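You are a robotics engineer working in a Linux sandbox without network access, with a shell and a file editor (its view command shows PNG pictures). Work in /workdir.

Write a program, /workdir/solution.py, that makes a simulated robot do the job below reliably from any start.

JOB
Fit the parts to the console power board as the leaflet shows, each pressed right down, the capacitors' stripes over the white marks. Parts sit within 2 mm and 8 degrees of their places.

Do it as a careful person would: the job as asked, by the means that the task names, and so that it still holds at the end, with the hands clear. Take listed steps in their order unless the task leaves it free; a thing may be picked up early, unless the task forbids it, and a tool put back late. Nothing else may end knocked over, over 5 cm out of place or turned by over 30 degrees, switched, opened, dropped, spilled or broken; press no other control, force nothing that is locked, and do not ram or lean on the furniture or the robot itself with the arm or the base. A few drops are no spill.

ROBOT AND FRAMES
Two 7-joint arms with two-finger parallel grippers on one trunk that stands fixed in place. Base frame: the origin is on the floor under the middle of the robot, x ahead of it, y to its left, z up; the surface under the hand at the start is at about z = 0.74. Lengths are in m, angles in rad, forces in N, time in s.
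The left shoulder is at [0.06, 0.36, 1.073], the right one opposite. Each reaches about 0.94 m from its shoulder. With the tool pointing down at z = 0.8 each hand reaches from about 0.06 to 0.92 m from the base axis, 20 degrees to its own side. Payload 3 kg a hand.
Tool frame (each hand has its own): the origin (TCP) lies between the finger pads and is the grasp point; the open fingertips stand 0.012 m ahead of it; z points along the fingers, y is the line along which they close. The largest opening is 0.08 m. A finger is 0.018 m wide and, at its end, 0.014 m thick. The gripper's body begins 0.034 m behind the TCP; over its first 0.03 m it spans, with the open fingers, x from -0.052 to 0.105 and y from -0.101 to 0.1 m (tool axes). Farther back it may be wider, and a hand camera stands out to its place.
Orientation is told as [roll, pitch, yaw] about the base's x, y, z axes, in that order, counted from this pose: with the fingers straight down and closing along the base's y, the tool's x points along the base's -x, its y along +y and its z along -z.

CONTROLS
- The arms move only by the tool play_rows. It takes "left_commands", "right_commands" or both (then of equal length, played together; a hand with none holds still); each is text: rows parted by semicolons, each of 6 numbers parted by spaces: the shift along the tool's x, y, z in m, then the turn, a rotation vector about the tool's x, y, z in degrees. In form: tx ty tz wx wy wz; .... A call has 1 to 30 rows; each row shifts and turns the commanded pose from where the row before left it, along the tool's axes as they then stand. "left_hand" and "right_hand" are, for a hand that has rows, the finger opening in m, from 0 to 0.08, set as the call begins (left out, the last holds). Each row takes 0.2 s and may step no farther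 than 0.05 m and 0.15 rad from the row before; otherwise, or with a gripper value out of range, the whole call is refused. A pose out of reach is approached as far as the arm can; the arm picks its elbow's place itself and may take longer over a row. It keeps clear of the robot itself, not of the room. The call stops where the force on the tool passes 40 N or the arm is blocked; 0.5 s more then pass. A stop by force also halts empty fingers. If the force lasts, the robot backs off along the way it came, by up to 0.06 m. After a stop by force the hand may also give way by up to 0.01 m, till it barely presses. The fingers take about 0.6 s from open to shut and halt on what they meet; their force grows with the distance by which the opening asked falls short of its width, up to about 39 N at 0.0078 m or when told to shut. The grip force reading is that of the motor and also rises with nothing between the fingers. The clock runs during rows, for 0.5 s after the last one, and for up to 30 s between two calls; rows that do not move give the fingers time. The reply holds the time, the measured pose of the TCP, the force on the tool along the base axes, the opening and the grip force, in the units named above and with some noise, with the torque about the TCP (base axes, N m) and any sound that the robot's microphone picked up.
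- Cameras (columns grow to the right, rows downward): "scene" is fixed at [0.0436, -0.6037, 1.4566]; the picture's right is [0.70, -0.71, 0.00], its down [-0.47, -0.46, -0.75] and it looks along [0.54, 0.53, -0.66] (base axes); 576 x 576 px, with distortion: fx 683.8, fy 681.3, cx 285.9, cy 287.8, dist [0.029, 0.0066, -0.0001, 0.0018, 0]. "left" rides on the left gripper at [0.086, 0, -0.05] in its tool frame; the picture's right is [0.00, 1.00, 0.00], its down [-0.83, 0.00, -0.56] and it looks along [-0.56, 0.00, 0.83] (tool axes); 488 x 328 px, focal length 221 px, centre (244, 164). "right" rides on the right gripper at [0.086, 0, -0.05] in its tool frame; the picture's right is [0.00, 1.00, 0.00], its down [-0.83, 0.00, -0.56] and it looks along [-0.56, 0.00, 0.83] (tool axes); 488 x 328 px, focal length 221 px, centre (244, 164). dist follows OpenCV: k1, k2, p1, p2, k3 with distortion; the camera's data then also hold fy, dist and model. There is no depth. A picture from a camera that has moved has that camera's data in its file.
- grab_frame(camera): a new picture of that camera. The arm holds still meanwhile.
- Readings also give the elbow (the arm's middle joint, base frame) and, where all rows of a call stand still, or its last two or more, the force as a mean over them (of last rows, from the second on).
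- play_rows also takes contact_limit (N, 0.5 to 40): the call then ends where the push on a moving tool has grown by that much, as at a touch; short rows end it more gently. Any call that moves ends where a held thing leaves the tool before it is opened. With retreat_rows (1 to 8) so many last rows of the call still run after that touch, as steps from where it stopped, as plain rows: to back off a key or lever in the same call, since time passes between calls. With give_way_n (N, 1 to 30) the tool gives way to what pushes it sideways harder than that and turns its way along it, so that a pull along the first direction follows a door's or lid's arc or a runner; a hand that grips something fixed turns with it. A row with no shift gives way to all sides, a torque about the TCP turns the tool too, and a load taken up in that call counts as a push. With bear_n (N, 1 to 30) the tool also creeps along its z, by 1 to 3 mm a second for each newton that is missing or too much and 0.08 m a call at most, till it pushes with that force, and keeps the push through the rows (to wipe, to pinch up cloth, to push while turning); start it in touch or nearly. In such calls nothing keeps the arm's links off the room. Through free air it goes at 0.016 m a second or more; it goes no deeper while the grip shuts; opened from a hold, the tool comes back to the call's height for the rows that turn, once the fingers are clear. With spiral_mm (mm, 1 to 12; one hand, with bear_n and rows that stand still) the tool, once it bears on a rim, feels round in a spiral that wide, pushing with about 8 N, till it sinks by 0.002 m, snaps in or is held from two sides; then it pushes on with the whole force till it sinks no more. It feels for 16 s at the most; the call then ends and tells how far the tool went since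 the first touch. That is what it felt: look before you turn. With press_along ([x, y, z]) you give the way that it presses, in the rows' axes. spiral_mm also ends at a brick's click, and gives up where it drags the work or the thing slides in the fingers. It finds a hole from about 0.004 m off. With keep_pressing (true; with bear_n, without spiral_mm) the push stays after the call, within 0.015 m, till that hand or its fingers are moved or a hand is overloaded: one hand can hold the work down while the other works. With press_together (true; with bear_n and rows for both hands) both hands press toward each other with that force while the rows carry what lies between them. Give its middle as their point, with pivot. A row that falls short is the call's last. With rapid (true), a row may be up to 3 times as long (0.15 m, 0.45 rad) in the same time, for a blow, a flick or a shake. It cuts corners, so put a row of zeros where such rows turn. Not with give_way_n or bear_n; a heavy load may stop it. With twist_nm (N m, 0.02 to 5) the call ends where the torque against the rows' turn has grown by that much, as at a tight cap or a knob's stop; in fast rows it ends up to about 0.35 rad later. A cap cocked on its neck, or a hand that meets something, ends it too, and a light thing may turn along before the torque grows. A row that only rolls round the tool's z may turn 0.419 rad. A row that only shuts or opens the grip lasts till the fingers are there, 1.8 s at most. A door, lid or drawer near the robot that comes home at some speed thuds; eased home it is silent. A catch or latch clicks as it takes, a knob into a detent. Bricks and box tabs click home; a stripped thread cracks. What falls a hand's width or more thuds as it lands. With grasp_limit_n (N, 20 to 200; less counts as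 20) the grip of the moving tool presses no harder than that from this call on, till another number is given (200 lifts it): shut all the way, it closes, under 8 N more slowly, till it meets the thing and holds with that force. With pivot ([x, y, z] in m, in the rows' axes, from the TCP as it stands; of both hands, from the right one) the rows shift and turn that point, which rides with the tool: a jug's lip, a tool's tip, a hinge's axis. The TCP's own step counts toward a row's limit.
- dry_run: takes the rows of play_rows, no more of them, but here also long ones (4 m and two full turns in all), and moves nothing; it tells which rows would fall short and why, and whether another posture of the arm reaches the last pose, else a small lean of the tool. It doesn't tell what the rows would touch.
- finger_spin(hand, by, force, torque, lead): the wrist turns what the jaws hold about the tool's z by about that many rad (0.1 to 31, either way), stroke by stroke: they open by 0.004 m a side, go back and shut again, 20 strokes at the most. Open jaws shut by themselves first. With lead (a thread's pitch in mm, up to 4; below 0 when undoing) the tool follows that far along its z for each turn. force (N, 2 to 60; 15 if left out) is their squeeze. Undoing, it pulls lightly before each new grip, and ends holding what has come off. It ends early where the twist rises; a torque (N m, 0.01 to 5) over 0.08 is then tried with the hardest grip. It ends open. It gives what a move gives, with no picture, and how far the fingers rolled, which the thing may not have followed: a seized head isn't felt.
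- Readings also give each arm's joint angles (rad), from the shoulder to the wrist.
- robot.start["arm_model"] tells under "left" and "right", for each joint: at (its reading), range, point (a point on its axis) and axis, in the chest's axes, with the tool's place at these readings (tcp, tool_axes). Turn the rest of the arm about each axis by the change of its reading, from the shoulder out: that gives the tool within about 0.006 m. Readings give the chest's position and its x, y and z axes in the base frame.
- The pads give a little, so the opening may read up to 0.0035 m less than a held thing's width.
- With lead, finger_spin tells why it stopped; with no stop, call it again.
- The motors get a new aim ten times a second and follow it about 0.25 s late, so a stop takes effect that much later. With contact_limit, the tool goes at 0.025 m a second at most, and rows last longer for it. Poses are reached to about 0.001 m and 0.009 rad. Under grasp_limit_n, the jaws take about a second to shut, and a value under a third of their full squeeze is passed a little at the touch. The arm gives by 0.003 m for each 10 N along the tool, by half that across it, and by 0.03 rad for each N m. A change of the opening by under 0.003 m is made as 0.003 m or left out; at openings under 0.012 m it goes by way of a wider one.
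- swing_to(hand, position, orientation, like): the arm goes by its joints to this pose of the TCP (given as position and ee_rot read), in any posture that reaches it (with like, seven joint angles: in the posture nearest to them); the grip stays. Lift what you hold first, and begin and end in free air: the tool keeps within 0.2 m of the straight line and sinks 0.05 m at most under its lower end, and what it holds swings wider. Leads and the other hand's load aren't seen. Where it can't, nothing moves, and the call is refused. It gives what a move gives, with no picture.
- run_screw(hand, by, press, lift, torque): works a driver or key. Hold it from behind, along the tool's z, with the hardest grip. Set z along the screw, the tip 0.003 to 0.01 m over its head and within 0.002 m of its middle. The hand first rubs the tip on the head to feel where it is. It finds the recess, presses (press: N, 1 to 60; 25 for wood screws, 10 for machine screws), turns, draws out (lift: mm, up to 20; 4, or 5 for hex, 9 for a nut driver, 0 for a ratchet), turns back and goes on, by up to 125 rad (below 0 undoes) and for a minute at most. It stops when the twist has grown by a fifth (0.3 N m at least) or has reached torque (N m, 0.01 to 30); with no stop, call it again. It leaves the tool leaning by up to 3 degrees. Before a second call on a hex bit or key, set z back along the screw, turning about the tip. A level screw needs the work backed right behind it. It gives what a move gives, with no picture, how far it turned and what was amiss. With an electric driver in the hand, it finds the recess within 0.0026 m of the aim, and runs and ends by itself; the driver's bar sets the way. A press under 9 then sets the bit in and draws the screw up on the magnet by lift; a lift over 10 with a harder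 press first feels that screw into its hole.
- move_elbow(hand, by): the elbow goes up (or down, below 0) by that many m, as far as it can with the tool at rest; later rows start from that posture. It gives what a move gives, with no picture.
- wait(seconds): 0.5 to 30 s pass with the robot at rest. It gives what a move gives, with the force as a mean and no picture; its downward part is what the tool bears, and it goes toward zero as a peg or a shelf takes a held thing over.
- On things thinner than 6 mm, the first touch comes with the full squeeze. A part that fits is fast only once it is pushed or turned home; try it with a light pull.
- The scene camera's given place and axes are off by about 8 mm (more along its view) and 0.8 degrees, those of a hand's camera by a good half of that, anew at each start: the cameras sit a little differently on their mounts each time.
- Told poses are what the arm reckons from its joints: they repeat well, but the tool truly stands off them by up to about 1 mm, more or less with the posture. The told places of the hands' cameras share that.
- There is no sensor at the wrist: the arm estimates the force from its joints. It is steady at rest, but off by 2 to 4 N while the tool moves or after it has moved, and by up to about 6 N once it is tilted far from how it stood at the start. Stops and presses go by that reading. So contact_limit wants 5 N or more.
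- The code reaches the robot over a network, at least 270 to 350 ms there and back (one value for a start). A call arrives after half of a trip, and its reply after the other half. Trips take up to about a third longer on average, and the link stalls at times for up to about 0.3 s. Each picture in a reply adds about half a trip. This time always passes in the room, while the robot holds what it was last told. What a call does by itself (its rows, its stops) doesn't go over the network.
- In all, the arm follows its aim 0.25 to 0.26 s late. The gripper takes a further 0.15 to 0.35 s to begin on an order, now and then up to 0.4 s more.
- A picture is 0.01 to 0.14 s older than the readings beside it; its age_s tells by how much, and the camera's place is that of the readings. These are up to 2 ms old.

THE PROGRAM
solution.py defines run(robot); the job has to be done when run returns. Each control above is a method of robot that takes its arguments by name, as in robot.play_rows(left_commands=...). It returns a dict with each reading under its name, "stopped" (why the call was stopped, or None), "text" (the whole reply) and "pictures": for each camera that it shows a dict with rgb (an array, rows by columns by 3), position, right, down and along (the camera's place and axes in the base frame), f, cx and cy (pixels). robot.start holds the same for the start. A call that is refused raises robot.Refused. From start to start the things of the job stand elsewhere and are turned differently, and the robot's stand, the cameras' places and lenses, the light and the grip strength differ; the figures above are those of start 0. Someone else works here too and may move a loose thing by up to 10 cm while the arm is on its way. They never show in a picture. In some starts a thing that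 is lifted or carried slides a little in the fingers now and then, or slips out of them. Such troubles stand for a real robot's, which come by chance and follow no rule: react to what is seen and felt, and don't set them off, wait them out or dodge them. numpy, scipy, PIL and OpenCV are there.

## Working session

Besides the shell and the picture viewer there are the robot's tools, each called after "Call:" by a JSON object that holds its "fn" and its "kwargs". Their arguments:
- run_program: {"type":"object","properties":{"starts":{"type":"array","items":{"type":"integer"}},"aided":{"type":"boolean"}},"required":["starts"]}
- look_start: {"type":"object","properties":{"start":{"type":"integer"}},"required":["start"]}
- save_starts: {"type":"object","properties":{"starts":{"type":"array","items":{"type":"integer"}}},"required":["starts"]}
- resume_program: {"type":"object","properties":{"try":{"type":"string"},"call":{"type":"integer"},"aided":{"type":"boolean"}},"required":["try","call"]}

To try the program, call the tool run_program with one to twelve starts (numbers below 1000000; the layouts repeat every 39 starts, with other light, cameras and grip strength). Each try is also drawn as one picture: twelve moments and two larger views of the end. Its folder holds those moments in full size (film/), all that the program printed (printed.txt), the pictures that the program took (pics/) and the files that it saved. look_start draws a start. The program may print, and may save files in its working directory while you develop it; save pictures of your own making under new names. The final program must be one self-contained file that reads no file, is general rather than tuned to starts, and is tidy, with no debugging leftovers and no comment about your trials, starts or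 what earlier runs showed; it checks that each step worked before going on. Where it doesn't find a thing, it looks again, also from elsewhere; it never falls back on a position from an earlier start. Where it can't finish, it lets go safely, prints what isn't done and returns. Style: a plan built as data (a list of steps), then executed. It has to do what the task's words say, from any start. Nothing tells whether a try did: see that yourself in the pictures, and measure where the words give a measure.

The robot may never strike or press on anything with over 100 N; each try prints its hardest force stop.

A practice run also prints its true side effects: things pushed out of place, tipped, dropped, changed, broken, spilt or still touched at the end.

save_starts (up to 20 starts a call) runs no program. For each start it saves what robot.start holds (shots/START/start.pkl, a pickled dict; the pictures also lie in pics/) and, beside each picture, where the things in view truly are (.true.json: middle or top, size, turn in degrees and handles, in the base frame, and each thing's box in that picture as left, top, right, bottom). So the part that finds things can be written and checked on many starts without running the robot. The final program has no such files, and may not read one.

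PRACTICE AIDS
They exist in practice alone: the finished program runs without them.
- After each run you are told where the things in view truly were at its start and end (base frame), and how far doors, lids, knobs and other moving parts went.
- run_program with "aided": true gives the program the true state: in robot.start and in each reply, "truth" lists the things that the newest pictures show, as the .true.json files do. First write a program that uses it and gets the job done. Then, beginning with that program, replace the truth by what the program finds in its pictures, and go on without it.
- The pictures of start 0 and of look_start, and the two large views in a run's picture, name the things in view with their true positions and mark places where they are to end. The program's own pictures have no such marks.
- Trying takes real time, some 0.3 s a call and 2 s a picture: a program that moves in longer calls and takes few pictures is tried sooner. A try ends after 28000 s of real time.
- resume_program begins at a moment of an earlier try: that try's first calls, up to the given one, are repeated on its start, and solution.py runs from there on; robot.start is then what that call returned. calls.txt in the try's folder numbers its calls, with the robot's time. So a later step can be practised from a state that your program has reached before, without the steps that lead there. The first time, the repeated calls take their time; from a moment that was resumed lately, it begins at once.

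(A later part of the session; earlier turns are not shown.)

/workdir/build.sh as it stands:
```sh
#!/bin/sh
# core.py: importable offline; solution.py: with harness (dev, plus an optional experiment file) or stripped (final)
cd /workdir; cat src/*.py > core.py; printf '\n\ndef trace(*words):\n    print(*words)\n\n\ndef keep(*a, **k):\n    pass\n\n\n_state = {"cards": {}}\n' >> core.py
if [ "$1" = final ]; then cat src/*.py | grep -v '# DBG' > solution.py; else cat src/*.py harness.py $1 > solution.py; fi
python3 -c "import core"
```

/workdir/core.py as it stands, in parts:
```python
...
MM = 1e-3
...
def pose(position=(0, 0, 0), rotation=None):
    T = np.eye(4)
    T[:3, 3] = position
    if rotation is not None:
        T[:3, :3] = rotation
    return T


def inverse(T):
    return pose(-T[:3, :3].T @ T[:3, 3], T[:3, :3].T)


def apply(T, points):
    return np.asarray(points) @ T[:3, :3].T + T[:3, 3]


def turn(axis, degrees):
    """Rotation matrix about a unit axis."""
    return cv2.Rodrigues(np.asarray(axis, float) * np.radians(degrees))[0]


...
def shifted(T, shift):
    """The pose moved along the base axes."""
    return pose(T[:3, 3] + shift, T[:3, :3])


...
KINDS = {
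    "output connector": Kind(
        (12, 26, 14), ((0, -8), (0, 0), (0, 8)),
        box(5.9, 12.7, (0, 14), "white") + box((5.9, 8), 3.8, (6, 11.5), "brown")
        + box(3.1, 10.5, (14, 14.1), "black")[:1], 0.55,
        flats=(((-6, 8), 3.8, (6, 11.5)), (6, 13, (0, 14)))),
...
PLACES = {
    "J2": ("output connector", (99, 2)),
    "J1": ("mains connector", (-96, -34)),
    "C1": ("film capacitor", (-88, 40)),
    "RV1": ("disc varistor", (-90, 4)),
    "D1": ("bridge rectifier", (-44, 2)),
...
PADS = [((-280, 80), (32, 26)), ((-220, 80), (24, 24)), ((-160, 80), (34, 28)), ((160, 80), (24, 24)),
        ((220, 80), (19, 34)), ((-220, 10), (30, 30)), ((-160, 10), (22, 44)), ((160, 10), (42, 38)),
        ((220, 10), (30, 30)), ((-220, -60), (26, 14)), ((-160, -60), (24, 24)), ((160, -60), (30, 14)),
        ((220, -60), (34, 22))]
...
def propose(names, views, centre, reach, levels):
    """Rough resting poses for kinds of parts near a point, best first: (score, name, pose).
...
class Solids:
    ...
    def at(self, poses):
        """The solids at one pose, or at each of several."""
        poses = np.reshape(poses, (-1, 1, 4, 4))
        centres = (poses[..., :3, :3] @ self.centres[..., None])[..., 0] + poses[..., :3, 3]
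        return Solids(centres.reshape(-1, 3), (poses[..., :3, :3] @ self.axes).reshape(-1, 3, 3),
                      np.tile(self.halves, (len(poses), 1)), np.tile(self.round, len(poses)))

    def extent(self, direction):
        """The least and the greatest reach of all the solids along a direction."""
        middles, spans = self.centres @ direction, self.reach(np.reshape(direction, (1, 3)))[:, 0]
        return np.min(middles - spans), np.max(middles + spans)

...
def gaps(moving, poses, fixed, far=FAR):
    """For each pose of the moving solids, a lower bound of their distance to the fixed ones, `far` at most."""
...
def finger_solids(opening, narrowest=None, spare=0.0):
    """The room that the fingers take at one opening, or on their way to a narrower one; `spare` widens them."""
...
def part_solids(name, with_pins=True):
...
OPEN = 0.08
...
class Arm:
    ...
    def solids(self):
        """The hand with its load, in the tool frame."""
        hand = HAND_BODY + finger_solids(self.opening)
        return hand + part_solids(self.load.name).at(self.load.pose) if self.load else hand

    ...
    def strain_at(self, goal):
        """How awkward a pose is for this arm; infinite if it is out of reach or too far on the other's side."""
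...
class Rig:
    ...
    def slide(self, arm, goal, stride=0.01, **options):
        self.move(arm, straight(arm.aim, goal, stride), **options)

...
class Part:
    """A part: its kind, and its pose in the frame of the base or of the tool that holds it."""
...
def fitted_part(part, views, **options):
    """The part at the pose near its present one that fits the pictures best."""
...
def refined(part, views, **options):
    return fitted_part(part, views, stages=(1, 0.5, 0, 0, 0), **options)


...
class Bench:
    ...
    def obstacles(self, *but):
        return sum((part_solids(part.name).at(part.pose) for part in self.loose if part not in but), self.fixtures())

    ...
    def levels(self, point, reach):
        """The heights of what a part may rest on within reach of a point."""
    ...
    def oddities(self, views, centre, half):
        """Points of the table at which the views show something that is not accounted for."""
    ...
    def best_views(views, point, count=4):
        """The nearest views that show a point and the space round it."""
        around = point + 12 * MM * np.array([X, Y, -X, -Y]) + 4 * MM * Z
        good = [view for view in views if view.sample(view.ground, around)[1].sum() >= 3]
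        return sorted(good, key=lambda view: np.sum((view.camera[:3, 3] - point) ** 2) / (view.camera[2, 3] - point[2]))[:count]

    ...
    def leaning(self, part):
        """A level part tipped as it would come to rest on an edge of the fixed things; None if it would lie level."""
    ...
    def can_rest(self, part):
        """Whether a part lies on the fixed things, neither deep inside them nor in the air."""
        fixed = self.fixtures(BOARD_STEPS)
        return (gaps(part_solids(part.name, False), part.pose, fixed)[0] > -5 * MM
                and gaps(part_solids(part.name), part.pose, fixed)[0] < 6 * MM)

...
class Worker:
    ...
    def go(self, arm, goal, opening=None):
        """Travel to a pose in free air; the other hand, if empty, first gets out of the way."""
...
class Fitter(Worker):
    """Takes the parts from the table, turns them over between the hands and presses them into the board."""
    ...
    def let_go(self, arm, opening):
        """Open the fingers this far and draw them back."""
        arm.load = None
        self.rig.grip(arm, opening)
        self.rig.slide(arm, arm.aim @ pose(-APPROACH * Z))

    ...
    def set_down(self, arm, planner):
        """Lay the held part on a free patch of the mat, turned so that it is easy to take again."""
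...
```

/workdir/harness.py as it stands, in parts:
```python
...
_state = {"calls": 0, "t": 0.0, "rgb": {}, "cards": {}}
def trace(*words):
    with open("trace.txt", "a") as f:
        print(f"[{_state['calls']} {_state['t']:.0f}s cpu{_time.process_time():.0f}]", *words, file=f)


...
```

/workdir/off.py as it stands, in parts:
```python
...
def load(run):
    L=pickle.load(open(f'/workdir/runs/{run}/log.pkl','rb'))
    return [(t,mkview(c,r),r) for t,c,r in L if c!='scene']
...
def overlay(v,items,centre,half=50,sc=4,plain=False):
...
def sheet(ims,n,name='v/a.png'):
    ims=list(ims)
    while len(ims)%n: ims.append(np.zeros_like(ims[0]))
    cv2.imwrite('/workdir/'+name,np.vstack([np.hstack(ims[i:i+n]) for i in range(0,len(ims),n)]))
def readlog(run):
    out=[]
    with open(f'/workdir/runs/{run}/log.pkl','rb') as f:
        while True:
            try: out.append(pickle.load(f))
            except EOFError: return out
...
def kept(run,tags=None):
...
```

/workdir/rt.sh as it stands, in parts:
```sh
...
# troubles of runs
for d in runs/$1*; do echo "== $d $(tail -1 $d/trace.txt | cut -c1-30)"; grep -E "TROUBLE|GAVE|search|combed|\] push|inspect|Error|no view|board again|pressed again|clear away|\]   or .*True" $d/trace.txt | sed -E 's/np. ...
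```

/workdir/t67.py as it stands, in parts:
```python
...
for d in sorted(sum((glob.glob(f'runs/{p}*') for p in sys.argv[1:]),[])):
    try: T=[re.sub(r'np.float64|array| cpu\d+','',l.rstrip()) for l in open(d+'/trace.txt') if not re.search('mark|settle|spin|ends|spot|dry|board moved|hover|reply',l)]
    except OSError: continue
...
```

```bash
cd /workdir && sed -i 's/> 1050:/> _state.get("budget", 1050):/' harness.py && cat > xs.py <<'E'

_state["budget"] = 1750
_done, _pick, _fit = set(), Fitter.pick, Fitter.fit


def _laid(self, arm, part, grasp):
    _pick(self, arm, part, grasp)
    place, bench = _state["place"], self.bench
    if place in _done or arm.load.name != PLACES[place][0]:
        return
    _done.add(place)
    rng = np.random.default_rng(int(abs(part.middle).sum() * 1e6))
    way = rng.random()
    for attempt in range(60):
        side = -arm.side
        if way < 0.4:
            point = apply(bench.board, np.array([side * rng.uniform(106, 120), rng.uniform(-60, 60), 0]) * MM)
        elif way < 0.72:
            point = apply(bench.board, np.array([side * rng.uniform(-30, 110), -rng.uniform(57, 71), 0]) * MM)
        else:
            (x, y), (w, d) = PADS[rng.integers(len(PADS))]
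            a = rng.uniform(0, 6.28)
            point = apply(bench.tray, np.array([x + (w / 2 + 3) * np.cos(a), y + (d / 2 + 3) * np.sin(a), 9]) * MM)
        if attempt == 40:
            way = rng.random()
        held = pose(rotation=turn(Z, rng.uniform(-60, 60)) @ arm.aim[:3, :3])
        posed = held @ arm.load.pose
        low = part_solids(arm.load.name).at(posed).extent(Z)[0]
        goal = shifted(held, point - (*apply(posed, KINDS[arm.load.name].middle)[:2], low - rng.uniform(8, 25) * MM))
        opening = min(arm.span + 16 * MM, OPEN)
        if arm.strain_at(goal) < 0.8 and gaps(arm.solids() + finger_solids(opening, arm.span), goal, bench.obstacles())[0] > 4 * MM:
            break
    else:
        return
    trace("LAID", place, apply(inverse(bench.tray), point) * 1e3)
    self.go(arm, shifted(goal, 0.04 * Z))
    self.rig.slide(arm, goal)
    name = arm.load.name
    self.let_go(arm, opening)
    self.rig.missing = name, point


def _fit_on(self, place):
    _state["place"] = place
    try:
        _fit(self, place)
    except Trouble as trouble:
        trace("GAVE UP", place, trouble)
        print("GAVE UP", place, trouble)
        for arm in self.arms:
            if arm.load:
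                self.set_down(arm, None)


Fitter.pick, Fitter.fit = _laid, _fit_on
E
./build.sh xs.py
```

```text
(no output)
```

Call:
{"fn": "run_program", "kwargs": {"starts": [300,301,302,303,304,305], "aided": true}}

```text
start 300: the program ran to its end; ended at 3544 s after 1642 calls; force stops 0; side effects: power large0 on the floor; picture: runs/050_start300/film.png
truly, at the start (base frame, m): mains connector middle [0.381, 0.185, 0.757], turned -163.0 degrees; disc varistor middle [0.365, 0.13, 0.763], turned -90.0 degrees; film capacitor middle [0.505, -0.282, 0.753], turned -179.0 degrees; copper choke middle [0.344, -0.045, 0.758], turned -109.0 degrees; bridge rectifier middle [0.365, -0.25, 0.763], turned 90.0 degrees; large capacitor middle [0.455, 0.237, 0.759], turned -46.0 degrees; large capacitor middle [0.461, -0.284, 0.759], turned -88.0 degrees; transistor heat sink middle [0.29, 0.088, 0.756], turned -134.0 degrees; transformer middle [0.541, -0.374, 0.765], turned 126.0 degrees; small capacitor middle [0.543, 0.234, 0.756], turned -85.0 degrees; small capacitor middle [0.551, -0.259, 0.756], turned -113.0 degrees; small capacitor middle [0.413, 0.049, 0.757], turned -111.0 degrees; output connector middle [0.259, -0.184, 0.75], turned 168.0 degrees; console power board middle [0.465, -0.09, 0.757], turned -90.0 degrees; leaflet middle [0.68, -0.09, 0.873], turned -90.0 degrees; green job tray middle [0.425, -0.09, 0.767], turned -90.0 degrees
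truly, at the end (base frame, m): mains connector middle [0.432, 0.006, 0.77], turned -90.0 degrees; disc varistor middle [0.47, 0.0, 0.772], turned 90.0 degrees; film capacitor middle [0.506, -0.002, 0.772], turned -90.0 degrees; copper choke middle [0.504, -0.046, 0.775], turned 90.0 degrees; bridge rectifier middle [0.468, -0.046, 0.772], turned -90.0 degrees; large capacitor middle [0.432, -0.036, 0.781], turned -90.0 degrees; transistor heat sink middle [0.51, -0.102, 0.779], turned -90.0 degrees; transformer middle [0.462, -0.116, 0.777], turned -90.0 degrees; small capacitor middle [0.434, -0.158, 0.775], turned -90.0 degrees; small capacitor middle [0.468, -0.158, 0.775], turned -90.0 degrees; small capacitor middle [0.502, -0.158, 0.775], turned -90.0 degrees; output connector middle [0.468, -0.19, 0.77], turned -90.0 degrees; leaflet middle [0.68, -0.09, 0.873], turned -90.0 degrees; console power board middle [0.466, -0.09, 0.757], turned -90.0 degrees
truly, parts that move: white parts box inner wall turns from 90 (shut) to 0 (open) degrees: 0 at the start, 0 to 0 on the way, 0 at the end; white parts box wall top turns from 90 (shut) to 0 (open) degrees: -0 at the start, -0 to -0 on the way, -0 at the end; white parts box front wall turns from 90 (shut) to 0 (open) degrees: -0 at the start, -0 to -0 on the way, -0 at the end; white parts box left front ear turns from 90 (shut) to 0 (open) degrees: -0 at the start, -0 to -0 on the way, -0 at the end
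GAVE UP C3 the large capacitor for C3 is nowhere to be seen

start 301: the program ran to its end; ended at 3722 s after 1750 calls; force stops 1, the hardest at 40 N; side effects: none; picture: runs/050_start301/film.png
truly, at the start (base frame, m): mains connector middle [0.55, 0.228, 0.757], turned 174.0 degrees; disc varistor middle [0.365, 0.23, 0.763], turned -90.0 degrees; film capacitor middle [0.505, -0.21, 0.763], turned 0.0 degrees; copper choke middle [0.33, -0.036, 0.758], turned 150.0 degrees; bridge rectifier middle [0.365, -0.15, 0.763], turned 90.0 degrees; large capacitor middle [0.418, 0.301, 0.759], turned 70.0 degrees; large capacitor middle [0.347, -0.237, 0.759], turned 40.0 degrees; transistor heat sink middle [0.343, 0.142, 0.756], turned 56.0 degrees; transformer middle [0.304, -0.123, 0.765], turned -161.0 degrees; small capacitor middle [0.596, 0.257, 0.748], turned -29.0 degrees; small capacitor middle [0.513, -0.183, 0.756], turned -20.0 degrees; small capacitor middle [0.32, 0.207, 0.756], turned -56.0 degrees; output connector middle [0.325, -0.183, 0.755], turned 64.0 degrees; leaflet middle [0.68, 0.01, 0.873], turned -90.0 degrees; console power board middle [0.465, 0.01, 0.757], turned -90.0 degrees; green job tray middle [0.425, 0.01, 0.767], turned -90.0 degrees
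truly, at the end (base frame, m): mains connector middle [0.431, 0.105, 0.771], turned -89.0 degrees; disc varistor middle [0.469, 0.1, 0.773], turned 91.0 degrees; film capacitor middle [0.506, 0.098, 0.772], turned -89.0 degrees; copper choke middle [0.504, 0.054, 0.775], turned -89.0 degrees; bridge rectifier middle [0.468, 0.053, 0.772], turned -89.0 degrees; large capacitor middle [0.386, 0.046, 0.766], turned 167.0 degrees; large capacitor middle [0.432, 0.063, 0.781], turned -89.0 degrees; transformer middle [0.463, -0.017, 0.777], turned -89.0 degrees; small capacitor middle [0.503, -0.058, 0.775], turned -89.0 degrees; small capacitor middle [0.435, -0.059, 0.775], turned -89.0 degrees; small capacitor middle [0.469, -0.058, 0.775], turned -89.0 degrees; output connector middle [0.469, -0.09, 0.769], turned -89.0 degrees; green job tray middle [0.425, 0.01, 0.767], turned -90.0 degrees; console power board middle [0.466, 0.01, 0.757], turned -89.0 degrees; leaflet middle [0.68, 0.01, 0.873], turned -90.0 degrees
truly, parts that move: white parts box inner wall turns from 90 (shut) to 0 (open) degrees: 0 at the start, 0 to 0 on the way, 0 at the end; white parts box left front ear turns from 90 (shut) to 0 (open) degrees: -0 at the start, -0 to -0 on the way, -0 at the end; white parts box front wall turns from 90 (shut) to 0 (open) degrees: -0 at the start, -0 to -0 on the way, -0 at the end; white parts box wall top turns from 90 (shut) to 0 (open) degrees: -0 at the start, -0 to -0 on the way, -0 at the end
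e "solution.py", line 2920, in call
    raise RuntimeError("call budget")
RuntimeError: call budget

start 302: the program ran to its end; ended at 3641 s after 1750 calls; force stops 0; side effects: power sink is still touched; picture: runs/050_start302/film.png
truly, at the start (base frame, m): mains connector middle [0.337, 0.108, 0.757], turned -62.0 degrees; disc varistor middle [0.365, 0.23, 0.763], turned -90.0 degrees; film capacitor middle [0.507, -0.285, 0.753], turned -139.0 degrees; copper choke middle [0.438, 0.275, 0.758], turned -122.0 degrees; bridge rectifier middle [0.365, -0.15, 0.763], turned 90.0 degrees; large capacitor middle [0.393, 0.261, 0.759], turned 11.0 degrees; large capacitor middle [0.451, -0.293, 0.759], turned -51.0 degrees; transistor heat sink middle [0.338, -0.035, 0.756], turned 44.0 degrees; transformer middle [0.47, -0.193, 0.766], turned 13.0 degrees; small capacitor middle [0.514, 0.266, 0.756], turned 90.0 degrees; small capacitor middle [0.562, -0.172, 0.756], turned 10.0 degrees; small capacitor middle [0.349, 0.069, 0.756], turned -59.0 degrees; output connector middle [0.573, -0.246, 0.755], turned -9.0 degrees; leaflet middle [0.68, 0.01, 0.873], turned -90.0 degrees; console power board middle [0.465, 0.01, 0.757], turned -90.0 degrees; green job tray middle [0.425, 0.01, 0.767], turned -90.0 degrees
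truly, at the end (base frame, m): mains connector middle [0.432, 0.106, 0.771], turned -90.0 degrees; disc varistor middle [0.47, 0.101, 0.773], turned -90.0 degrees; film capacitor middle [0.5, 0.095, 0.771], turned -24.0 degrees; bridge rectifier middle [0.468, 0.055, 0.772], turned -90.0 degrees; large capacitor middle [0.324, -0.11, 0.759], turned 1.0 degrees; transistor heat sink middle [0.362, -0.002, 0.885], turned -180.0 degrees; small capacitor middle [0.434, -0.058, 0.775], turned -90.0 degrees; green job tray middle [0.425, 0.01, 0.767], turned -90.0 degrees; console power board middle [0.466, 0.01, 0.757], turned -90.0 degrees; leaflet middle [0.68, 0.01, 0.873], turned -90.0 degrees
truly, parts that move: white parts box inner wall turns from 90 (shut) to 0 (open) degrees: 0 at the start, 0 to 0 on the way, 0 at the end; white parts box front wall turns from 90 (shut) to 0 (open) degrees: -0 at the start, -0 to -0 on the way, -0 at the end; white parts box wall top turns from 90 (shut) to 0 (open) degrees: -0 at the start, -0 to -0 on the way, -0 at the end; white parts box left front ear turns from 90 (shut) to 0 (open) degrees: -0 at the start, -0 to -0 on the way, -0 at the end
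The part on C1 holds fast, but was not heard to snap home.
e "solution.py", line 2920, in call
    raise RuntimeError("call budget")
RuntimeError: call budget

start 303: the program ran to its end; ended at 3687 s after 1750 calls; force stops 0; side effects: power small1 on the floor; power sink is still touched; picture: runs/050_start303/film.png
truly, at the start (base frame, m): mains connector middle [0.549, 0.261, 0.751], turned 134.0 degrees; disc varistor middle [0.415, 0.13, 0.763], turned -90.0 degrees; film capacitor middle [0.594, -0.297, 0.753], turned 142.0 degrees; copper choke middle [0.387, -0.196, 0.758], turned 85.0 degrees; bridge rectifier middle [0.415, -0.25, 0.763], turned 90.0 degrees; large capacitor middle [0.441, 0.135, 0.759], turned 137.0 degrees; large capacitor middle [0.514, -0.396, 0.759], turned -86.0 degrees; transistor heat sink middle [0.388, -0.052, 0.756], turned 73.0 degrees; transformer middle [0.555, -0.447, 0.755], turned 161.0 degrees; small capacitor middle [0.539, 0.107, 0.756], turned 90.0 degrees; small capacitor middle [0.555, -0.25, 0.766], turned -90.0 degrees; small capacitor middle [0.399, -0.003, 0.756], turned -34.0 degrees; output connector middle [0.517, -0.253, 0.755], turned 9.0 degrees; leaflet middle [0.73, -0.09, 0.873], turned -90.0 degrees; console power board middle [0.515, -0.09, 0.757], turned -90.0 degrees; green job tray middle [0.475, -0.09, 0.767], turned -90.0 degrees
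truly, at the end (base frame, m): mains connector middle [0.481, 0.006, 0.77], turned -90.0 degrees; disc varistor middle [0.519, 0.0, 0.773], turned -90.0 degrees; film capacitor middle [0.555, -0.002, 0.772], turned -90.0 degrees; copper choke middle [0.553, -0.046, 0.775], turned 90.0 degrees; bridge rectifier middle [0.517, -0.046, 0.772], turned -90.0 degrees; large capacitor middle [0.441, 0.135, 0.759], turned 137.0 degrees; large capacitor middle [0.514, -0.396, 0.759], turned -86.0 degrees; transistor heat sink middle [0.414, -0.084, 0.864], turned -80.0 degrees; transformer middle [0.511, -0.116, 0.777], turned -90.0 degrees; small capacitor middle [0.551, -0.158, 0.775], turned -90.0 degrees; small capacitor middle [0.266, -0.35, 0.008], turned -63.0 degrees; small capacitor middle [0.517, -0.158, 0.775], turned -90.0 degrees; output connector middle [0.517, -0.19, 0.77], turned -90.0 degrees; green job tray middle [0.475, -0.09, 0.767], turned -90.0 degrees; console power board middle [0.515, -0.09, 0.757], turned -90.0 degrees; leaflet middle [0.73, -0.09, 0.873], turned -90.0 degrees
truly, parts that move: door lever turns from 0 (shut) to 40 (open) degrees: -0 at the start, -0 to -0 on the way, -0 at the end; white parts box inner wall turns from 90 (shut) to 0 (open) degrees: 0 at the start, 0 to 0 on the way, 0 at the end; white parts box wall top turns from 90 (shut) to 0 (open) degrees: -0 at the start, -0 to -0 on the way, -0 at the end; white parts box front wall turns from 90 (shut) to 0 (open) degrees: -0 at the start, -0 to -0 on the way, -0 at the end; white parts box left front ear turns from 90 (shut) to 0 (open) degrees: -0 at the start, -0 to -0 on the way, -0 at the end; white parts box right front ear turns from 90 (shut) to 0 (open) degrees: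 -0 at the start, -0 to -0 on the way, -0 at the end
GAVE UP C6 the small capacitor did not go into C6
e "solution.py", line 2920, in call
    raise RuntimeError("call budget")
RuntimeError: call budget

start 304: the program ran to its end; ended at 2930 s after 1482 calls; force stops 0; side effects: none; picture: runs/050_start304/film.png
truly, at the start (base frame, m): mains connector middle [0.583, 0.265, 0.749], turned 100.0 degrees; disc varistor middle [0.465, 0.13, 0.763], turned -90.0 degrees; film capacitor middle [0.605, -0.339, 0.753], turned 57.0 degrees; copper choke middle [0.634, 0.069, 0.758], turned -7.0 degrees; bridge rectifier middle [0.465, -0.25, 0.763], turned 90.0 degrees; large capacitor middle [0.419, 0.143, 0.759], turned 15.0 degrees; large capacitor middle [0.47, -0.373, 0.759], turned -22.0 degrees; transistor heat sink middle [0.415, -0.158, 0.756], turned 137.0 degrees; transformer middle [0.528, -0.4, 0.765], turned -107.0 degrees; small capacitor middle [0.556, 0.151, 0.756], turned 27.0 degrees; small capacitor middle [0.602, -0.279, 0.756], turned -28.0 degrees; small capacitor middle [0.38, -0.001, 0.756], turned -14.0 degrees; output connector middle [0.447, 0.005, 0.755], turned -56.0 degrees; leaflet middle [0.78, -0.09, 0.873], turned -90.0 degrees; console power board middle [0.565, -0.09, 0.757], turned -90.0 degrees; green job tray middle [0.525, -0.09, 0.767], turned -90.0 degrees
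truly, at the end (base frame, m): mains connector middle [0.531, 0.006, 0.77], turned -90.0 degrees; disc varistor middle [0.569, 0.0, 0.773], turned -90.0 degrees; film capacitor middle [0.605, -0.002, 0.772], turned -90.0 degrees; copper choke middle [0.603, -0.046, 0.775], turned -90.0 degrees; bridge rectifier middle [0.567, -0.046, 0.772], turned -90.0 degrees; large capacitor middle [0.531, -0.036, 0.781], turned -90.0 degrees; large capacitor middle [0.531, -0.073, 0.781], turned -90.0 degrees; transistor heat sink middle [0.609, -0.102, 0.779], turned -90.0 degrees; transformer middle [0.561, -0.116, 0.776], turned -90.0 degrees; small capacitor middle [0.533, -0.158, 0.775], turned -90.0 degrees; small capacitor middle [0.602, -0.158, 0.775], turned -90.0 degrees; small capacitor middle [0.568, -0.158, 0.775], turned -90.0 degrees; output connector middle [0.484, -0.065, 0.761], turned 168.0 degrees; white parts box inner wall middle [0.472, -0.799, 0.741], turned to 0.0 degrees (shut 90.0, open 0.0); console power board middle [0.565, -0.09, 0.757], turned -90.0 degrees
truly, parts that move: white parts box inner wall turns from 90 (shut) to 0 (open) degrees: 0 at the start, 0 to 0 on the way, 0 at the end; white parts box wall top turns from 90 (shut) to 0 (open) degrees: -0 at the start, -0 to -0 on the way, -0 at the end; white parts box front wall turns from 90 (shut) to 0 (open) degrees: -0 at the start, -0 to -0 on the way, -0 at the end; white parts box left front ear turns from 90 (shut) to 0 (open) degrees: -0 at the start, -0 to -0 on the way, -0 at the end
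GAVE UP J2 the output connector for J2 is nowhere to be seen

start 305: the program ran to its end; ended at 3690 s after 1750 calls; force stops 0; side effects: none; picture: runs/050_start305/film.png
truly, at the start (base frame, m): mains connector middle [0.399, 0.029, 0.757], turned -23.0 degrees; disc varistor middle [0.465, 0.23, 0.763], turned -90.0 degrees; film capacitor middle [0.61, -0.292, 0.753], turned -155.0 degrees; copper choke middle [0.417, 0.108, 0.758], turned 166.0 degrees; bridge rectifier middle [0.465, -0.15, 0.763], turned 90.0 degrees; large capacitor middle [0.55, 0.202, 0.759], turned -87.0 degrees; large capacitor middle [0.487, -0.176, 0.759], turned 178.0 degrees; transistor heat sink middle [0.46, 0.331, 0.756], turned -70.0 degrees; transformer middle [0.41, -0.106, 0.765], turned 67.0 degrees; small capacitor middle [0.605, 0.23, 0.766], turned 90.0 degrees; small capacitor middle [0.582, -0.154, 0.757], turned 180.0 degrees; small capacitor middle [0.457, 0.114, 0.756], turned -108.0 degrees; output connector middle [0.507, -0.249, 0.755], turned 50.0 degrees; console power board middle [0.565, 0.01, 0.757], turned -90.0 degrees; green job tray middle [0.525, 0.01, 0.767], turned -90.0 degrees; leaflet middle [0.78, 0.01, 0.873], turned -90.0 degrees
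truly, at the end (base frame, m): large capacitor middle [0.542, 0.299, 0.759], turned 90.0 degrees; large capacitor middle [0.49, -0.175, 0.759], turned -178.0 degrees; transistor heat sink middle [0.46, 0.331, 0.756], turned -70.0 degrees; transformer middle [0.564, -0.014, 0.777], turned -90.0 degrees; small capacitor middle [0.535, -0.056, 0.775], turned -90.0 degrees; small capacitor middle [0.604, -0.057, 0.775], turned -90.0 degrees; small capacitor middle [0.569, -0.056, 0.775], turned -90.0 degrees; output connector middle [0.57, -0.088, 0.77], turned -90.0 degrees; green job tray middle [0.525, 0.01, 0.767], turned -90.0 degrees; console power board middle [0.568, 0.012, 0.757], turned -90.0 degrees; white parts box inner wall middle [0.472, -0.7, 0.741], turned to 0.0 degrees (shut 90.0, open 0.0); white parts box wall top middle [0.472, -0.725, 0.741], turned to -0.0 degrees (shut 90.0, open 0.0); white parts box front wall middle [0.472, -0.751, 0.741], turned to -0.0 degrees (shut 90.0, open 0.0); white parts box left front ear middle [0.581, -0.749, 0.741], turned to -0.0 degrees (shut 90.0, open 0.0); leaflet middle [0.78, 0.01, 0.873], turned -90.0 degrees
truly, parts that move: white parts box inner wall turns from 90 (shut) to 0 (open) degrees: 0 at the start, 0 to 0 on the way, 0 at the end; white parts box wall top turns from 90 (shut) to 0 (open) degrees: -0 at the start, -0 to -0 on the way, -0 at the end; white parts box front wall turns from 90 (shut) to 0 (open) degrees: -0 at the start, -0 to -0 on the way, -0 at the end; white parts box left front ear turns from 90 (shut) to 0 (open) degrees: -0 at the start, -0 to -0 on the way, -0 at the end
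e "solution.py", line 2920, in call
    raise RuntimeError("call budget")
RuntimeError: call budget
```

```bash
cd /workdir; cp /tmp/final_v1.py solution.py; for d in runs/050_*; do echo "== $d"; python3 - $d <<'E'
import sys,re
place=None; out=[]; ev=[]; c0=0
for l in open(sys.argv[1]+'/trace.txt'):
    m=re.match(r'\[(\d+) ',l)
    if not m: continue
    c=int(m[1]); t=l[l.index(']')+2:].strip()
    for k,s in (('LAID','L'),('search round','r'),('search table','S'),('push ','P'),('set down','d'),('clear away','c'),('TROUBLE','!')):
        if t.startswith(k) and not t.startswith('push would'): ev.append(s if s!='!' else '!'+''.join(w[0] for w in t.split()[1:7])+' ')
    if t.startswith('FITTED') or t.startswith('GAVE'):
        print('  ',t[:14],c0,c-c0,''.join(ev)[:170]); ev=[]; c0=c
print('   rest',c0,''.join(ev)[:170])
E
done | grep -v -E ' Lr$| Lrd$'
```

```text
== runs/050_start300
   FITTED C1 268 133 cdPLr
   FITTED RV1 401 177 LrP!tpinwi dd!tpsoot r
   GAVE UP C3 the 1474 166 SSSS
   rest 1640 
== runs/050_start301
   FITTED J2 0 227 Lrd!tpsoot r
   FITTED C1 317 162 L!tpsoot rd!tpsoot rPd
   FITTED RV1 479 252 L!tpsoot rPPPd!tpsoot rdd!tpsoit dP
   FITTED C5 1018 129 LrPd
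   FITTED C4 1147 142 LrP!tpinwi P
   FITTED C6 1289 106 PLr
   FITTED Q1 1395 243 Lr!tpinwi !tpinwi !tpinwi SS!tpinwi r!tphm !tphm 
   rest 1725 S
== runs/050_start302
   FITTED J2 0 174 LrP
   FITTED J1 174 220 Lr!tpinwi rS!tpinwi rS
   FITTED C1 394 117 Lr!tfmsot !tphsit 
   FITTED RV1 511 397 LrS!tpinwi rSSSP!tpinwi cdPP!tpinwi cd
   FITTED L1 1020 162 LrSd
   FITTED T1 1182 114 LrP!tpinwi 
   FITTED C5 1296 107 LrP
   FITTED C6 1509 106 LrP
   rest 1615 Lr!tpinwi rS
== runs/050_start303
   FITTED J2 0 164 LrP
   FITTED J1 164 106 Lr!tpinwi !tpinwi r
   FITTED RV1 378 125 Lrdd
   FITTED C4 858 151 Lr!tpinwi rc!tpinwi rc!tpinwi d
   GAVE UP C6 the 1009 461 P!tpinwi r!tpinwi rSP!tfdnmt !tpinwi r!tpinwi rc!tpinwi S!tpinwi r!tpinwi r!tpinwi S!tpinwi r!tpinwi r!tfdnmt !tpinwi rP!tfdnmt !tpinwi 
   rest 1470 rc!tpinwi rLrS!tpinwi rS!tphm !tphm !tpdnft !tpsoit 
== runs/050_start304
   GAVE UP J2 the 0 312 LrS!tpinwi rS!tpinwi rSS!tpinwi 
   FITTED RV1 516 156 Lrdd!tpsoit d
   FITTED Q1 1203 103 LrP
   rest 1479 
== runs/050_start305
   FITTED J1 162 164 Lrd!tpsoot r
   FITTED C1 326 369 Lrd!tpsoit d!tpsoit !tpdnft !tpdnft !tpdnft d!tpsoit !tpdnft !tpdnft !tpdnft d
   FITTED RV1 695 258 LrPcdPd!tpsoot rS
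   FITTED L1 1036 168 LrSd
   FITTED C5 1293 87 L!tpsoot r
   FITTED C4 1380 134 !tpinwi rPLr!tpinwi 
   FITTED C6 1514 218 LrSPPPPd
   rest 1732 
```

```bash
cd /workdir && awk '/FITTED J1/,/FITTED C1/' runs/050_start302/trace.txt | grep -v -E "spot|mark|settle" | sed -e 's/np.float64//g; s/array//g; s/ cpu[0-9]*//; s/  */ /g' | cut -c1-170 | tail -48
```

```text
[394 777s] FITTED J1
[403 792s] ends 995 783 had 0 now 211
[403 792s] review film capacitor [ 504.97 -282.16 753.71] [-0.01 1. -0.03] 424 0.73 False 999
[403 792s] fetch C1 1.0 right (([0. , 9.8 , 6.13]), ([-0. , -0.98, 0.21]), (0.76), (0.036))
[406 800s] hover [ 0.45 -0.38 -0.05] 0.5 392 0.76
[408 804s] close in [ 0.05 0.61 -0.14]
[410 807s] grip 25.3 of 26.0
[411 809s] draw out [-1. 0.5 -0.5] 0.6 4.7
[412 811s] LAID C1 [112.49 -13.02 18. ]
[417 820s] search round film capacitor [ 411.83 -101.8 748.13]
[445 875s] ends 484 455 had 0 now 29
[445 875s] review film capacitor [ 407.13 -117.76 761.91] [ 0.27 -0.04 0.96] 241 0.54 False 999
[445 875s] fetch C1 2.3 left (([-0., -6., 19.]), ([ 0., 0., -1.]), (0.65), (0.036))
[448 883s] hover [-0.23 -1.67 -0.07] 1.7 115 0.24
[452 889s] reply: stopped in row 5 (left hand): the force on the tool changed by as much as was asked; the commanded pose now li []
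[452 889s] close in [ 0.79 1.52 -7.21]
[454 893s] TROUBLE the fingers met something on their way 
[464 913s] ends 376 355 had 0 now 21
[464 913s] review film capacitor [ 407.41 -118.28 762.07] [-0.22 0.01 0.98] 189 0.5 False 999
[464 913s] fetch C1 2.7 right (([ 0. , 0. , 26.5]), ([ 0., 0., -1.]), (0.26), (0.036))
[467 923s] hover [ 0.42 0.45 -0.08] 2.2 115 0.23
[469 927s] close in [-0.49 0.51 0.73]
[471 930s] grip 24.1 of 26.0
[472 932s] draw out [-1.2 -1.4 0.3] -0.3 4.8
[476 938s] slide 6.8 [-3.47 -2.88 0.31] [0.06 1.24 0.03] 0.42
[476 938s] TROUBLE the part has slid in the fingers 
[476 938s] inspect [ 0. -60. 120.] 4
[485 950s] ends 598 557 had 21 now 62
[485 950s] measure [-0.05 25.94 0.01] [-0.21 -2.81 -0.31] 204 0.43
[490 969s] slide 1.3 [-0.38 -0.02 -0.38] [ 0.01 -1.03 0.04] 0.3
[490 969s] board moved [-0.22 1.02 -0.01] 6
[493 974s] above [-0.28 -0.42 8.71]
[494 991s] pressed [ 0.42 -4.42 4.31] [2. 1.1 6.8]
[498 994s] comes free 0.4052464448235663
[499 997s] reply: stopped in row 5 (right hand): the force on the tool changed by as much as was asked; the commanded pose now l []
[500 1001s] reply: stopped in row 19 (right hand): the force on the tool changed by as much as was asked; the commanded pose now []
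[500 1001s] driven in [1.62 0.68 3.91] [-1.8 0.2 2. ] False
[505 1006s] comes free 0.27577796531555004
[506 1008s] reply: stopped in row 5 (right hand): the force on the tool changed by as much as was asked; the commanded pose now l []
[507 1015s] driven in [-1.38 0.98 1.61] [-6.4 -4.1 24.2] False
[511 1020s] board moved [-0.35 0.36 -0.12] 7
[511 1020s] FITTED C1
```

```bash
cd /workdir && export OMP_NUM_THREADS=1 OPENBLAS_NUM_THREADS=1 && python3 - <<'E'
from off import *
L=readlog('050_start300'); seen=set()
for i,(n,a,r) in enumerate(L):
    for t in r.get('truth') or []:
        if t['name']=='large capacitor':
            k=tuple(np.round(np.array(t['centre'])/0.008).astype(int))
            if k not in seen: seen.add(k); print(i,np.round(t['centre'],3).tolist(),end='; ')
    if i>1400: break
print()
K=kept('050_start304',['search','survey'])[:2]
P=np.array([0.484,-0.065,0.762]); ims=[]
for tag,call,V,th in K:
    B=th['bench']; c=apply(inverse(B.tray),P)[:2]
    print(tag,call,'odd',B.oddities(V,c,np.array((0.03,0.03)))*1e3)
    near=B.best_views(V,P); name='output connector'
    for sc,n,T in propose([name],near,P[:2],0.012,B.levels(P,0.012))[:5]:
        for l in (Part(n,T),B.leaning(Part(n,T))):
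          if l:
            f=refined(fitted_part(l,near,stages=(1.5,1.5,1,0.5,0)),near)
            print('  ',round(sc,1),l.middle*1e3,'->',f.middle*1e3,f.pose[2,:3],round(f.gain),round(f.share,2),round(f.ripple,2),f.credible,B.can_rest(f))
    ims+=[overlay(v,[],P,40,4,True) for v in near[:3]]
sheet(ims,3)
E
grep -E "LAID|push |set down|clear away|TROUBLE|FITTED" runs/050_start300/trace.txt | sed -e 's/np.float64//g; s/array//g; s/ cpu[0-9]*//; s/  */ /g' | cut -c1-110 | awk 'NR>=5 && NR<=22'
```

```text
0 [0.455, 0.237, 0.759]; 0 [0.461, -0.284, 0.759]; 288 [0.461, -0.284, 0.764]; 289 [0.462, -0.284, 0.818]; 291 [0.443, -0.38, 0.798]; 292 [0.444, -0.38, 0.759]; 1398 [0.455, 0.237, 0.819]; 1400 [0.406, -0.011, 0.838]; 1401 [0.406, -0.011, 0.798]; 
search 115 odd [[478.01 -69.01 756.32]]
   9.1 [495.55 -72.5  761.92] -> [489.1  -70.99 759.96] [0.47 0.14 0.87] 14 0.05 0.59 False True
   3.8 [476.25 -68.   756.32] -> [480.78 -69.1  762.46] [-0.96  0.24 -0.14] 57 0.12 0.43 False True
   3.7 [477.55 -68.   755.42] -> [485.73 -69.36 761.79] [-0.44 -0.39 -0.81] 30 0.08 0.54 False True
   3.6 [482.39 -70.54 755.42] -> [482.87 -70.5  758.25] [-0.02  0.57 -0.82] 12 0.04 0.56 False True
   2.4 [483.66 -71.23 756.32] -> [483.66 -69.61 763.36] [-0.9   0.39  0.2 ] 29 0.08 0.5 False True
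survey 156 odd []
   6.5 [483.53 -69.72 755.42] -> [483.77 -69.7  762.19] [-0.07 -0.48 -0.87] 83 0.23 0.51 False True
   5.7 [489.66 -69.73 756.32] -> [488.25 -68.96 762.84] [-0.96 -0.28  0.02] 64 0.18 0.68 False False
   5.7 [489.66 -69.73 766.32] -> [487.95 -69.55 767.18] [-0.63  0.77  0.09] 57 0.17 0.7 False True
   4.7 [490.11 -69.04 755.42] -> [489.1  -68.2  759.03] [-0.14 -0.13 -0.98] 46 0.14 0.7 False False
   4.7 [490.11 -69.04 768.32] -> [488.68 -68.07 764.72] [-0.07  0.48 -0.87] 26 0.08 0.68 False True
   4.5 [490.34 -66.27 756.32] -> [488.07 -67.09 762.85] [-0.92  0.31  0.23] 63 0.18 0.68 False True
   4.5 [490.34 -66.27 766.32] -> [488.01 -69.27 767.29] [-0.63 -0.78  0.02] 58 0.17 0.68 False True
   4.2 [485.05 -71.   773.42] -> [486.18 -72.93 771.07] [-0.23 -0.6  -0.77] 39 0.13 0.58 False True
[194 384s] LAID J1 [-91.76 -25.72 18. ]
[268 511s] FITTED J1
[274 521s] push would cost 28.7 clearing 24.2 large capacitor
[274 521s] clear away large capacitor [ 465.25 -283.85 760.02]
[289 566s] set down 0.1 [290. 20. 11.] ((0.0), ([ 0., -0., 0.]))
[300 585s] push would cost 2.4 clearing 24.6 small capacitor
[300 585s] push right [-19.99 -0.45 0. ] ((1.2954404389983156), ([ 0., -0., 0.])) 0.0 False
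[323 636s] LAID C1 [-288.44 94.33 9. ]
[401 803s] FITTED C1
[419 838s] LAID RV1 [-114.22 -5.14 18. ]
[448 889s] push would cost 12.9 clearing 27.1 small capacitor
[448 889s] push left [12.13 94.22 0. ] ((-7.335656305043935), ([ 0., -0., 0.])) 0.0 False
[465 946s] TROUBLE the part is not where it was 
[471 959s] push would cost 8.1 clearing 12.3 small capacitor
[480 994s] set down 0.2 [ 0. -100. 3.] ((45.0), ([ 0., -0., 0.]))
[492 1022s] push would cost 11.5 clearing 15.6 copper choke
[500 1066s] set down 0.1 [-261. -30. 3.54] ((45.0), ([-0.02, 0.02, 0. ]))
[511 1098s] push would cost 12.3 clearing inf None
```

View /workdir/v/a.png

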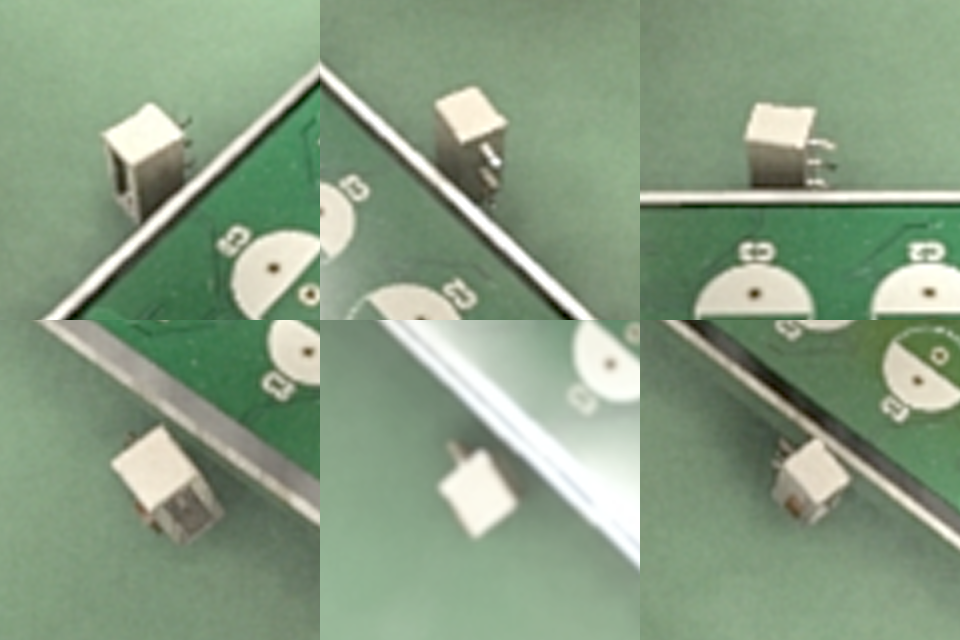

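```bash
cd /workdir && export OMP_NUM_THREADS=1 OPENBLAS_NUM_THREADS=1 && python3 - <<'E'
from off import *
print({k:v.size for k,v in KINDS.items()})
L=readlog('050_start300')
print([(i,np.round(t['centre'],3).tolist(),t.get('turn',t.get('yaw'))) for i,(n,a,r) in enumerate(L) for t in r.get('truth') or [] if t['name']=='large capacitor' and t['centre'][1]<-0.2 and i>290][:400:12])
for i in range(289,300): print(i,L[i][0],{k:(v if len(str(v))<30 else len(v.split(';'))) for k,v in L[i][1].items() if isinstance(v,(str,float,int))},L[i][2].get('right_position'),L[i][2].get('right_opening'),L[i][2].get('right_contact_force'),L[i][2].get('stopped'))
ims=[]
K=[k for k in kept('050_start302',['review','measure','slide']) if 440<k[1]<495]
for tag,call,V,th in K:
    p=th.get('after') or th['before']
    for v in V[:2]:
        ims.append(overlay(v,[(KINDS[p.name].shape,p.pose)],p.middle,50,3,False))
    print(tag,call,len(V),[(np.round(t['centre'],3).tolist(),t.get('size')) for t in V[0].truth or [] if t['name']=='film capacitor'])
sheet(ims,4)
E
```

```text
{'output connector': (12, 26, 14), 'mains connector': (18, 24, 16), 'film capacitor': (26, 11, 19), 'disc varistor': (18, 6, 20), 'bridge rectifier': (22, 6, 19), 'copper choke': (26, 20, 25), 'transformer': (34, 30, 28), 'small capacitor': (16, 16, 25), 'transistor heat sink': (36, 14, 32), 'large capacitor': (22, 22, 36)}
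[(291, [0.443, -0.38, 0.798], -90.0), (303, [0.444, -0.382, 0.759], -90.0), (315, [0.444, -0.382, 0.759], -90.0), (327, [0.444, -0.382, 0.759], -90.0), (339, [0.444, -0.382, 0.759], -90.0), (351, [0.444, -0.382, 0.759], -90.0), (363, [0.444, -0.382, 0.759], -90.0), (375, [0.444, -0.382, 0.759], -90.0), (387, [0.444, -0.382, 0.759], -90.0), (399, [0.444, -0.382, 0.759], -90.0), (411, [0.444, -0.382, 0.759], -90.0), (423, [0.444, -0.382, 0.759], -90.0), (435, [0.444, -0.382, 0.759], -90.0), (447, [0.444, -0.382, 0.759], -90.0), (459, [0.444, -0.382, 0.759], -90.0), (471, [0.444, -0.382, 0.759], -90.0), (483, [0.444, -0.382, 0.759], -90.0), (495, [0.444, -0.382, 0.759], -90.0), (507, [0.444, -0.382, 0.759], -90.0), (519, [0.444, -0.382, 0.759], -90.0), (531, [0.444, -0.382, 0.759], -90.0), (543, [0.444, -0.382, 0.759], -90.0), (555, [0.444, -0.382, 0.759], -90.0), (567, [0.444, -0.382, 0.759], -90.0), (579, [0.444, -0.382, 0.759], -90.0), (591, [0.444, -0.382, 0.759], -90.0), (603, [0.444, -0.382, 0.759], -90.0), (615, [0.444, -0.382, 0.759], -90.0), (627, [0.444, -0.382, 0.759], -90.0), (639, [0.444, -0.382, 0.759], -90.0), (651, [0.444, -0.382, 0.759], -90.0), (663, [0.444, -0.382, 0.759], -90.0), (675, [0.444, -0.382, 0.759], -90.0), (687, [0.444, -0.382, 0.759], -90.0)]
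289 play_rows {'right_commands': 7} [0.4724, -0.2839, 0.8242] 0.0205 [0.6, 0.2, -2.0] None
290 dry_run {'right_commands': 3} None None None None
291 play_rows {'right_commands': 4} [0.454, -0.38, 0.8037] 0.0205 [1.2, -0.1, -1.3] None
292 play_rows {'right_commands': 12, 'contact_limit': 7.0} [0.4544, -0.3799, 0.7648] 0.0205 [0.3, -0.5, -1.4] stopped in row 12 (right hand): the force on the tool changed by as much as was asked; the commanded pose now lies on the row's line, as far along as the tool got
293 play_rows {'right_commands': 5, 'right_hand': 0.036500000000000005} [0.4543, -0.3799, 0.7648] 0.0366 [0.2, -0.4, -1.4] None
294 play_rows {'right_commands': 6} [0.454, -0.3798, 0.8092] 0.0366 [0.9, 0.1, -0.6] None
295 dry_run {'right_commands': 8} None None None None
296 play_rows {'right_commands': 9, 'right_hand': 0.08} [0.5114, -0.2859, 0.8161] 0.08 [-0.7, -1.7, -1.5] None
297 grab_frame {'camera': 'right'} None None None None
298 dry_run {'right_commands': 16} None None None None
299 play_rows {'right_commands': 17, 'right_hand': 0.08} [0.5111, -0.2693, 0.8163] 0.08 [-0.8, 0.3, -2.1] None
review 445 2 [([0.41, -0.119, 0.761], [0.026, 0.011, 0.026])]
review 464 2 [([0.41, -0.119, 0.761], [0.026, 0.011, 0.026])]
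slide 476 1 [([0.503, 0.092, 0.816], [0.026, 0.011, 0.026])]
measure 485 3 [([0.366, 0.001, 0.869], [0.026, 0.011, 0.026])]
slide 490 1 [([0.502, 0.095, 0.814], [0.026, 0.011, 0.026])]
```

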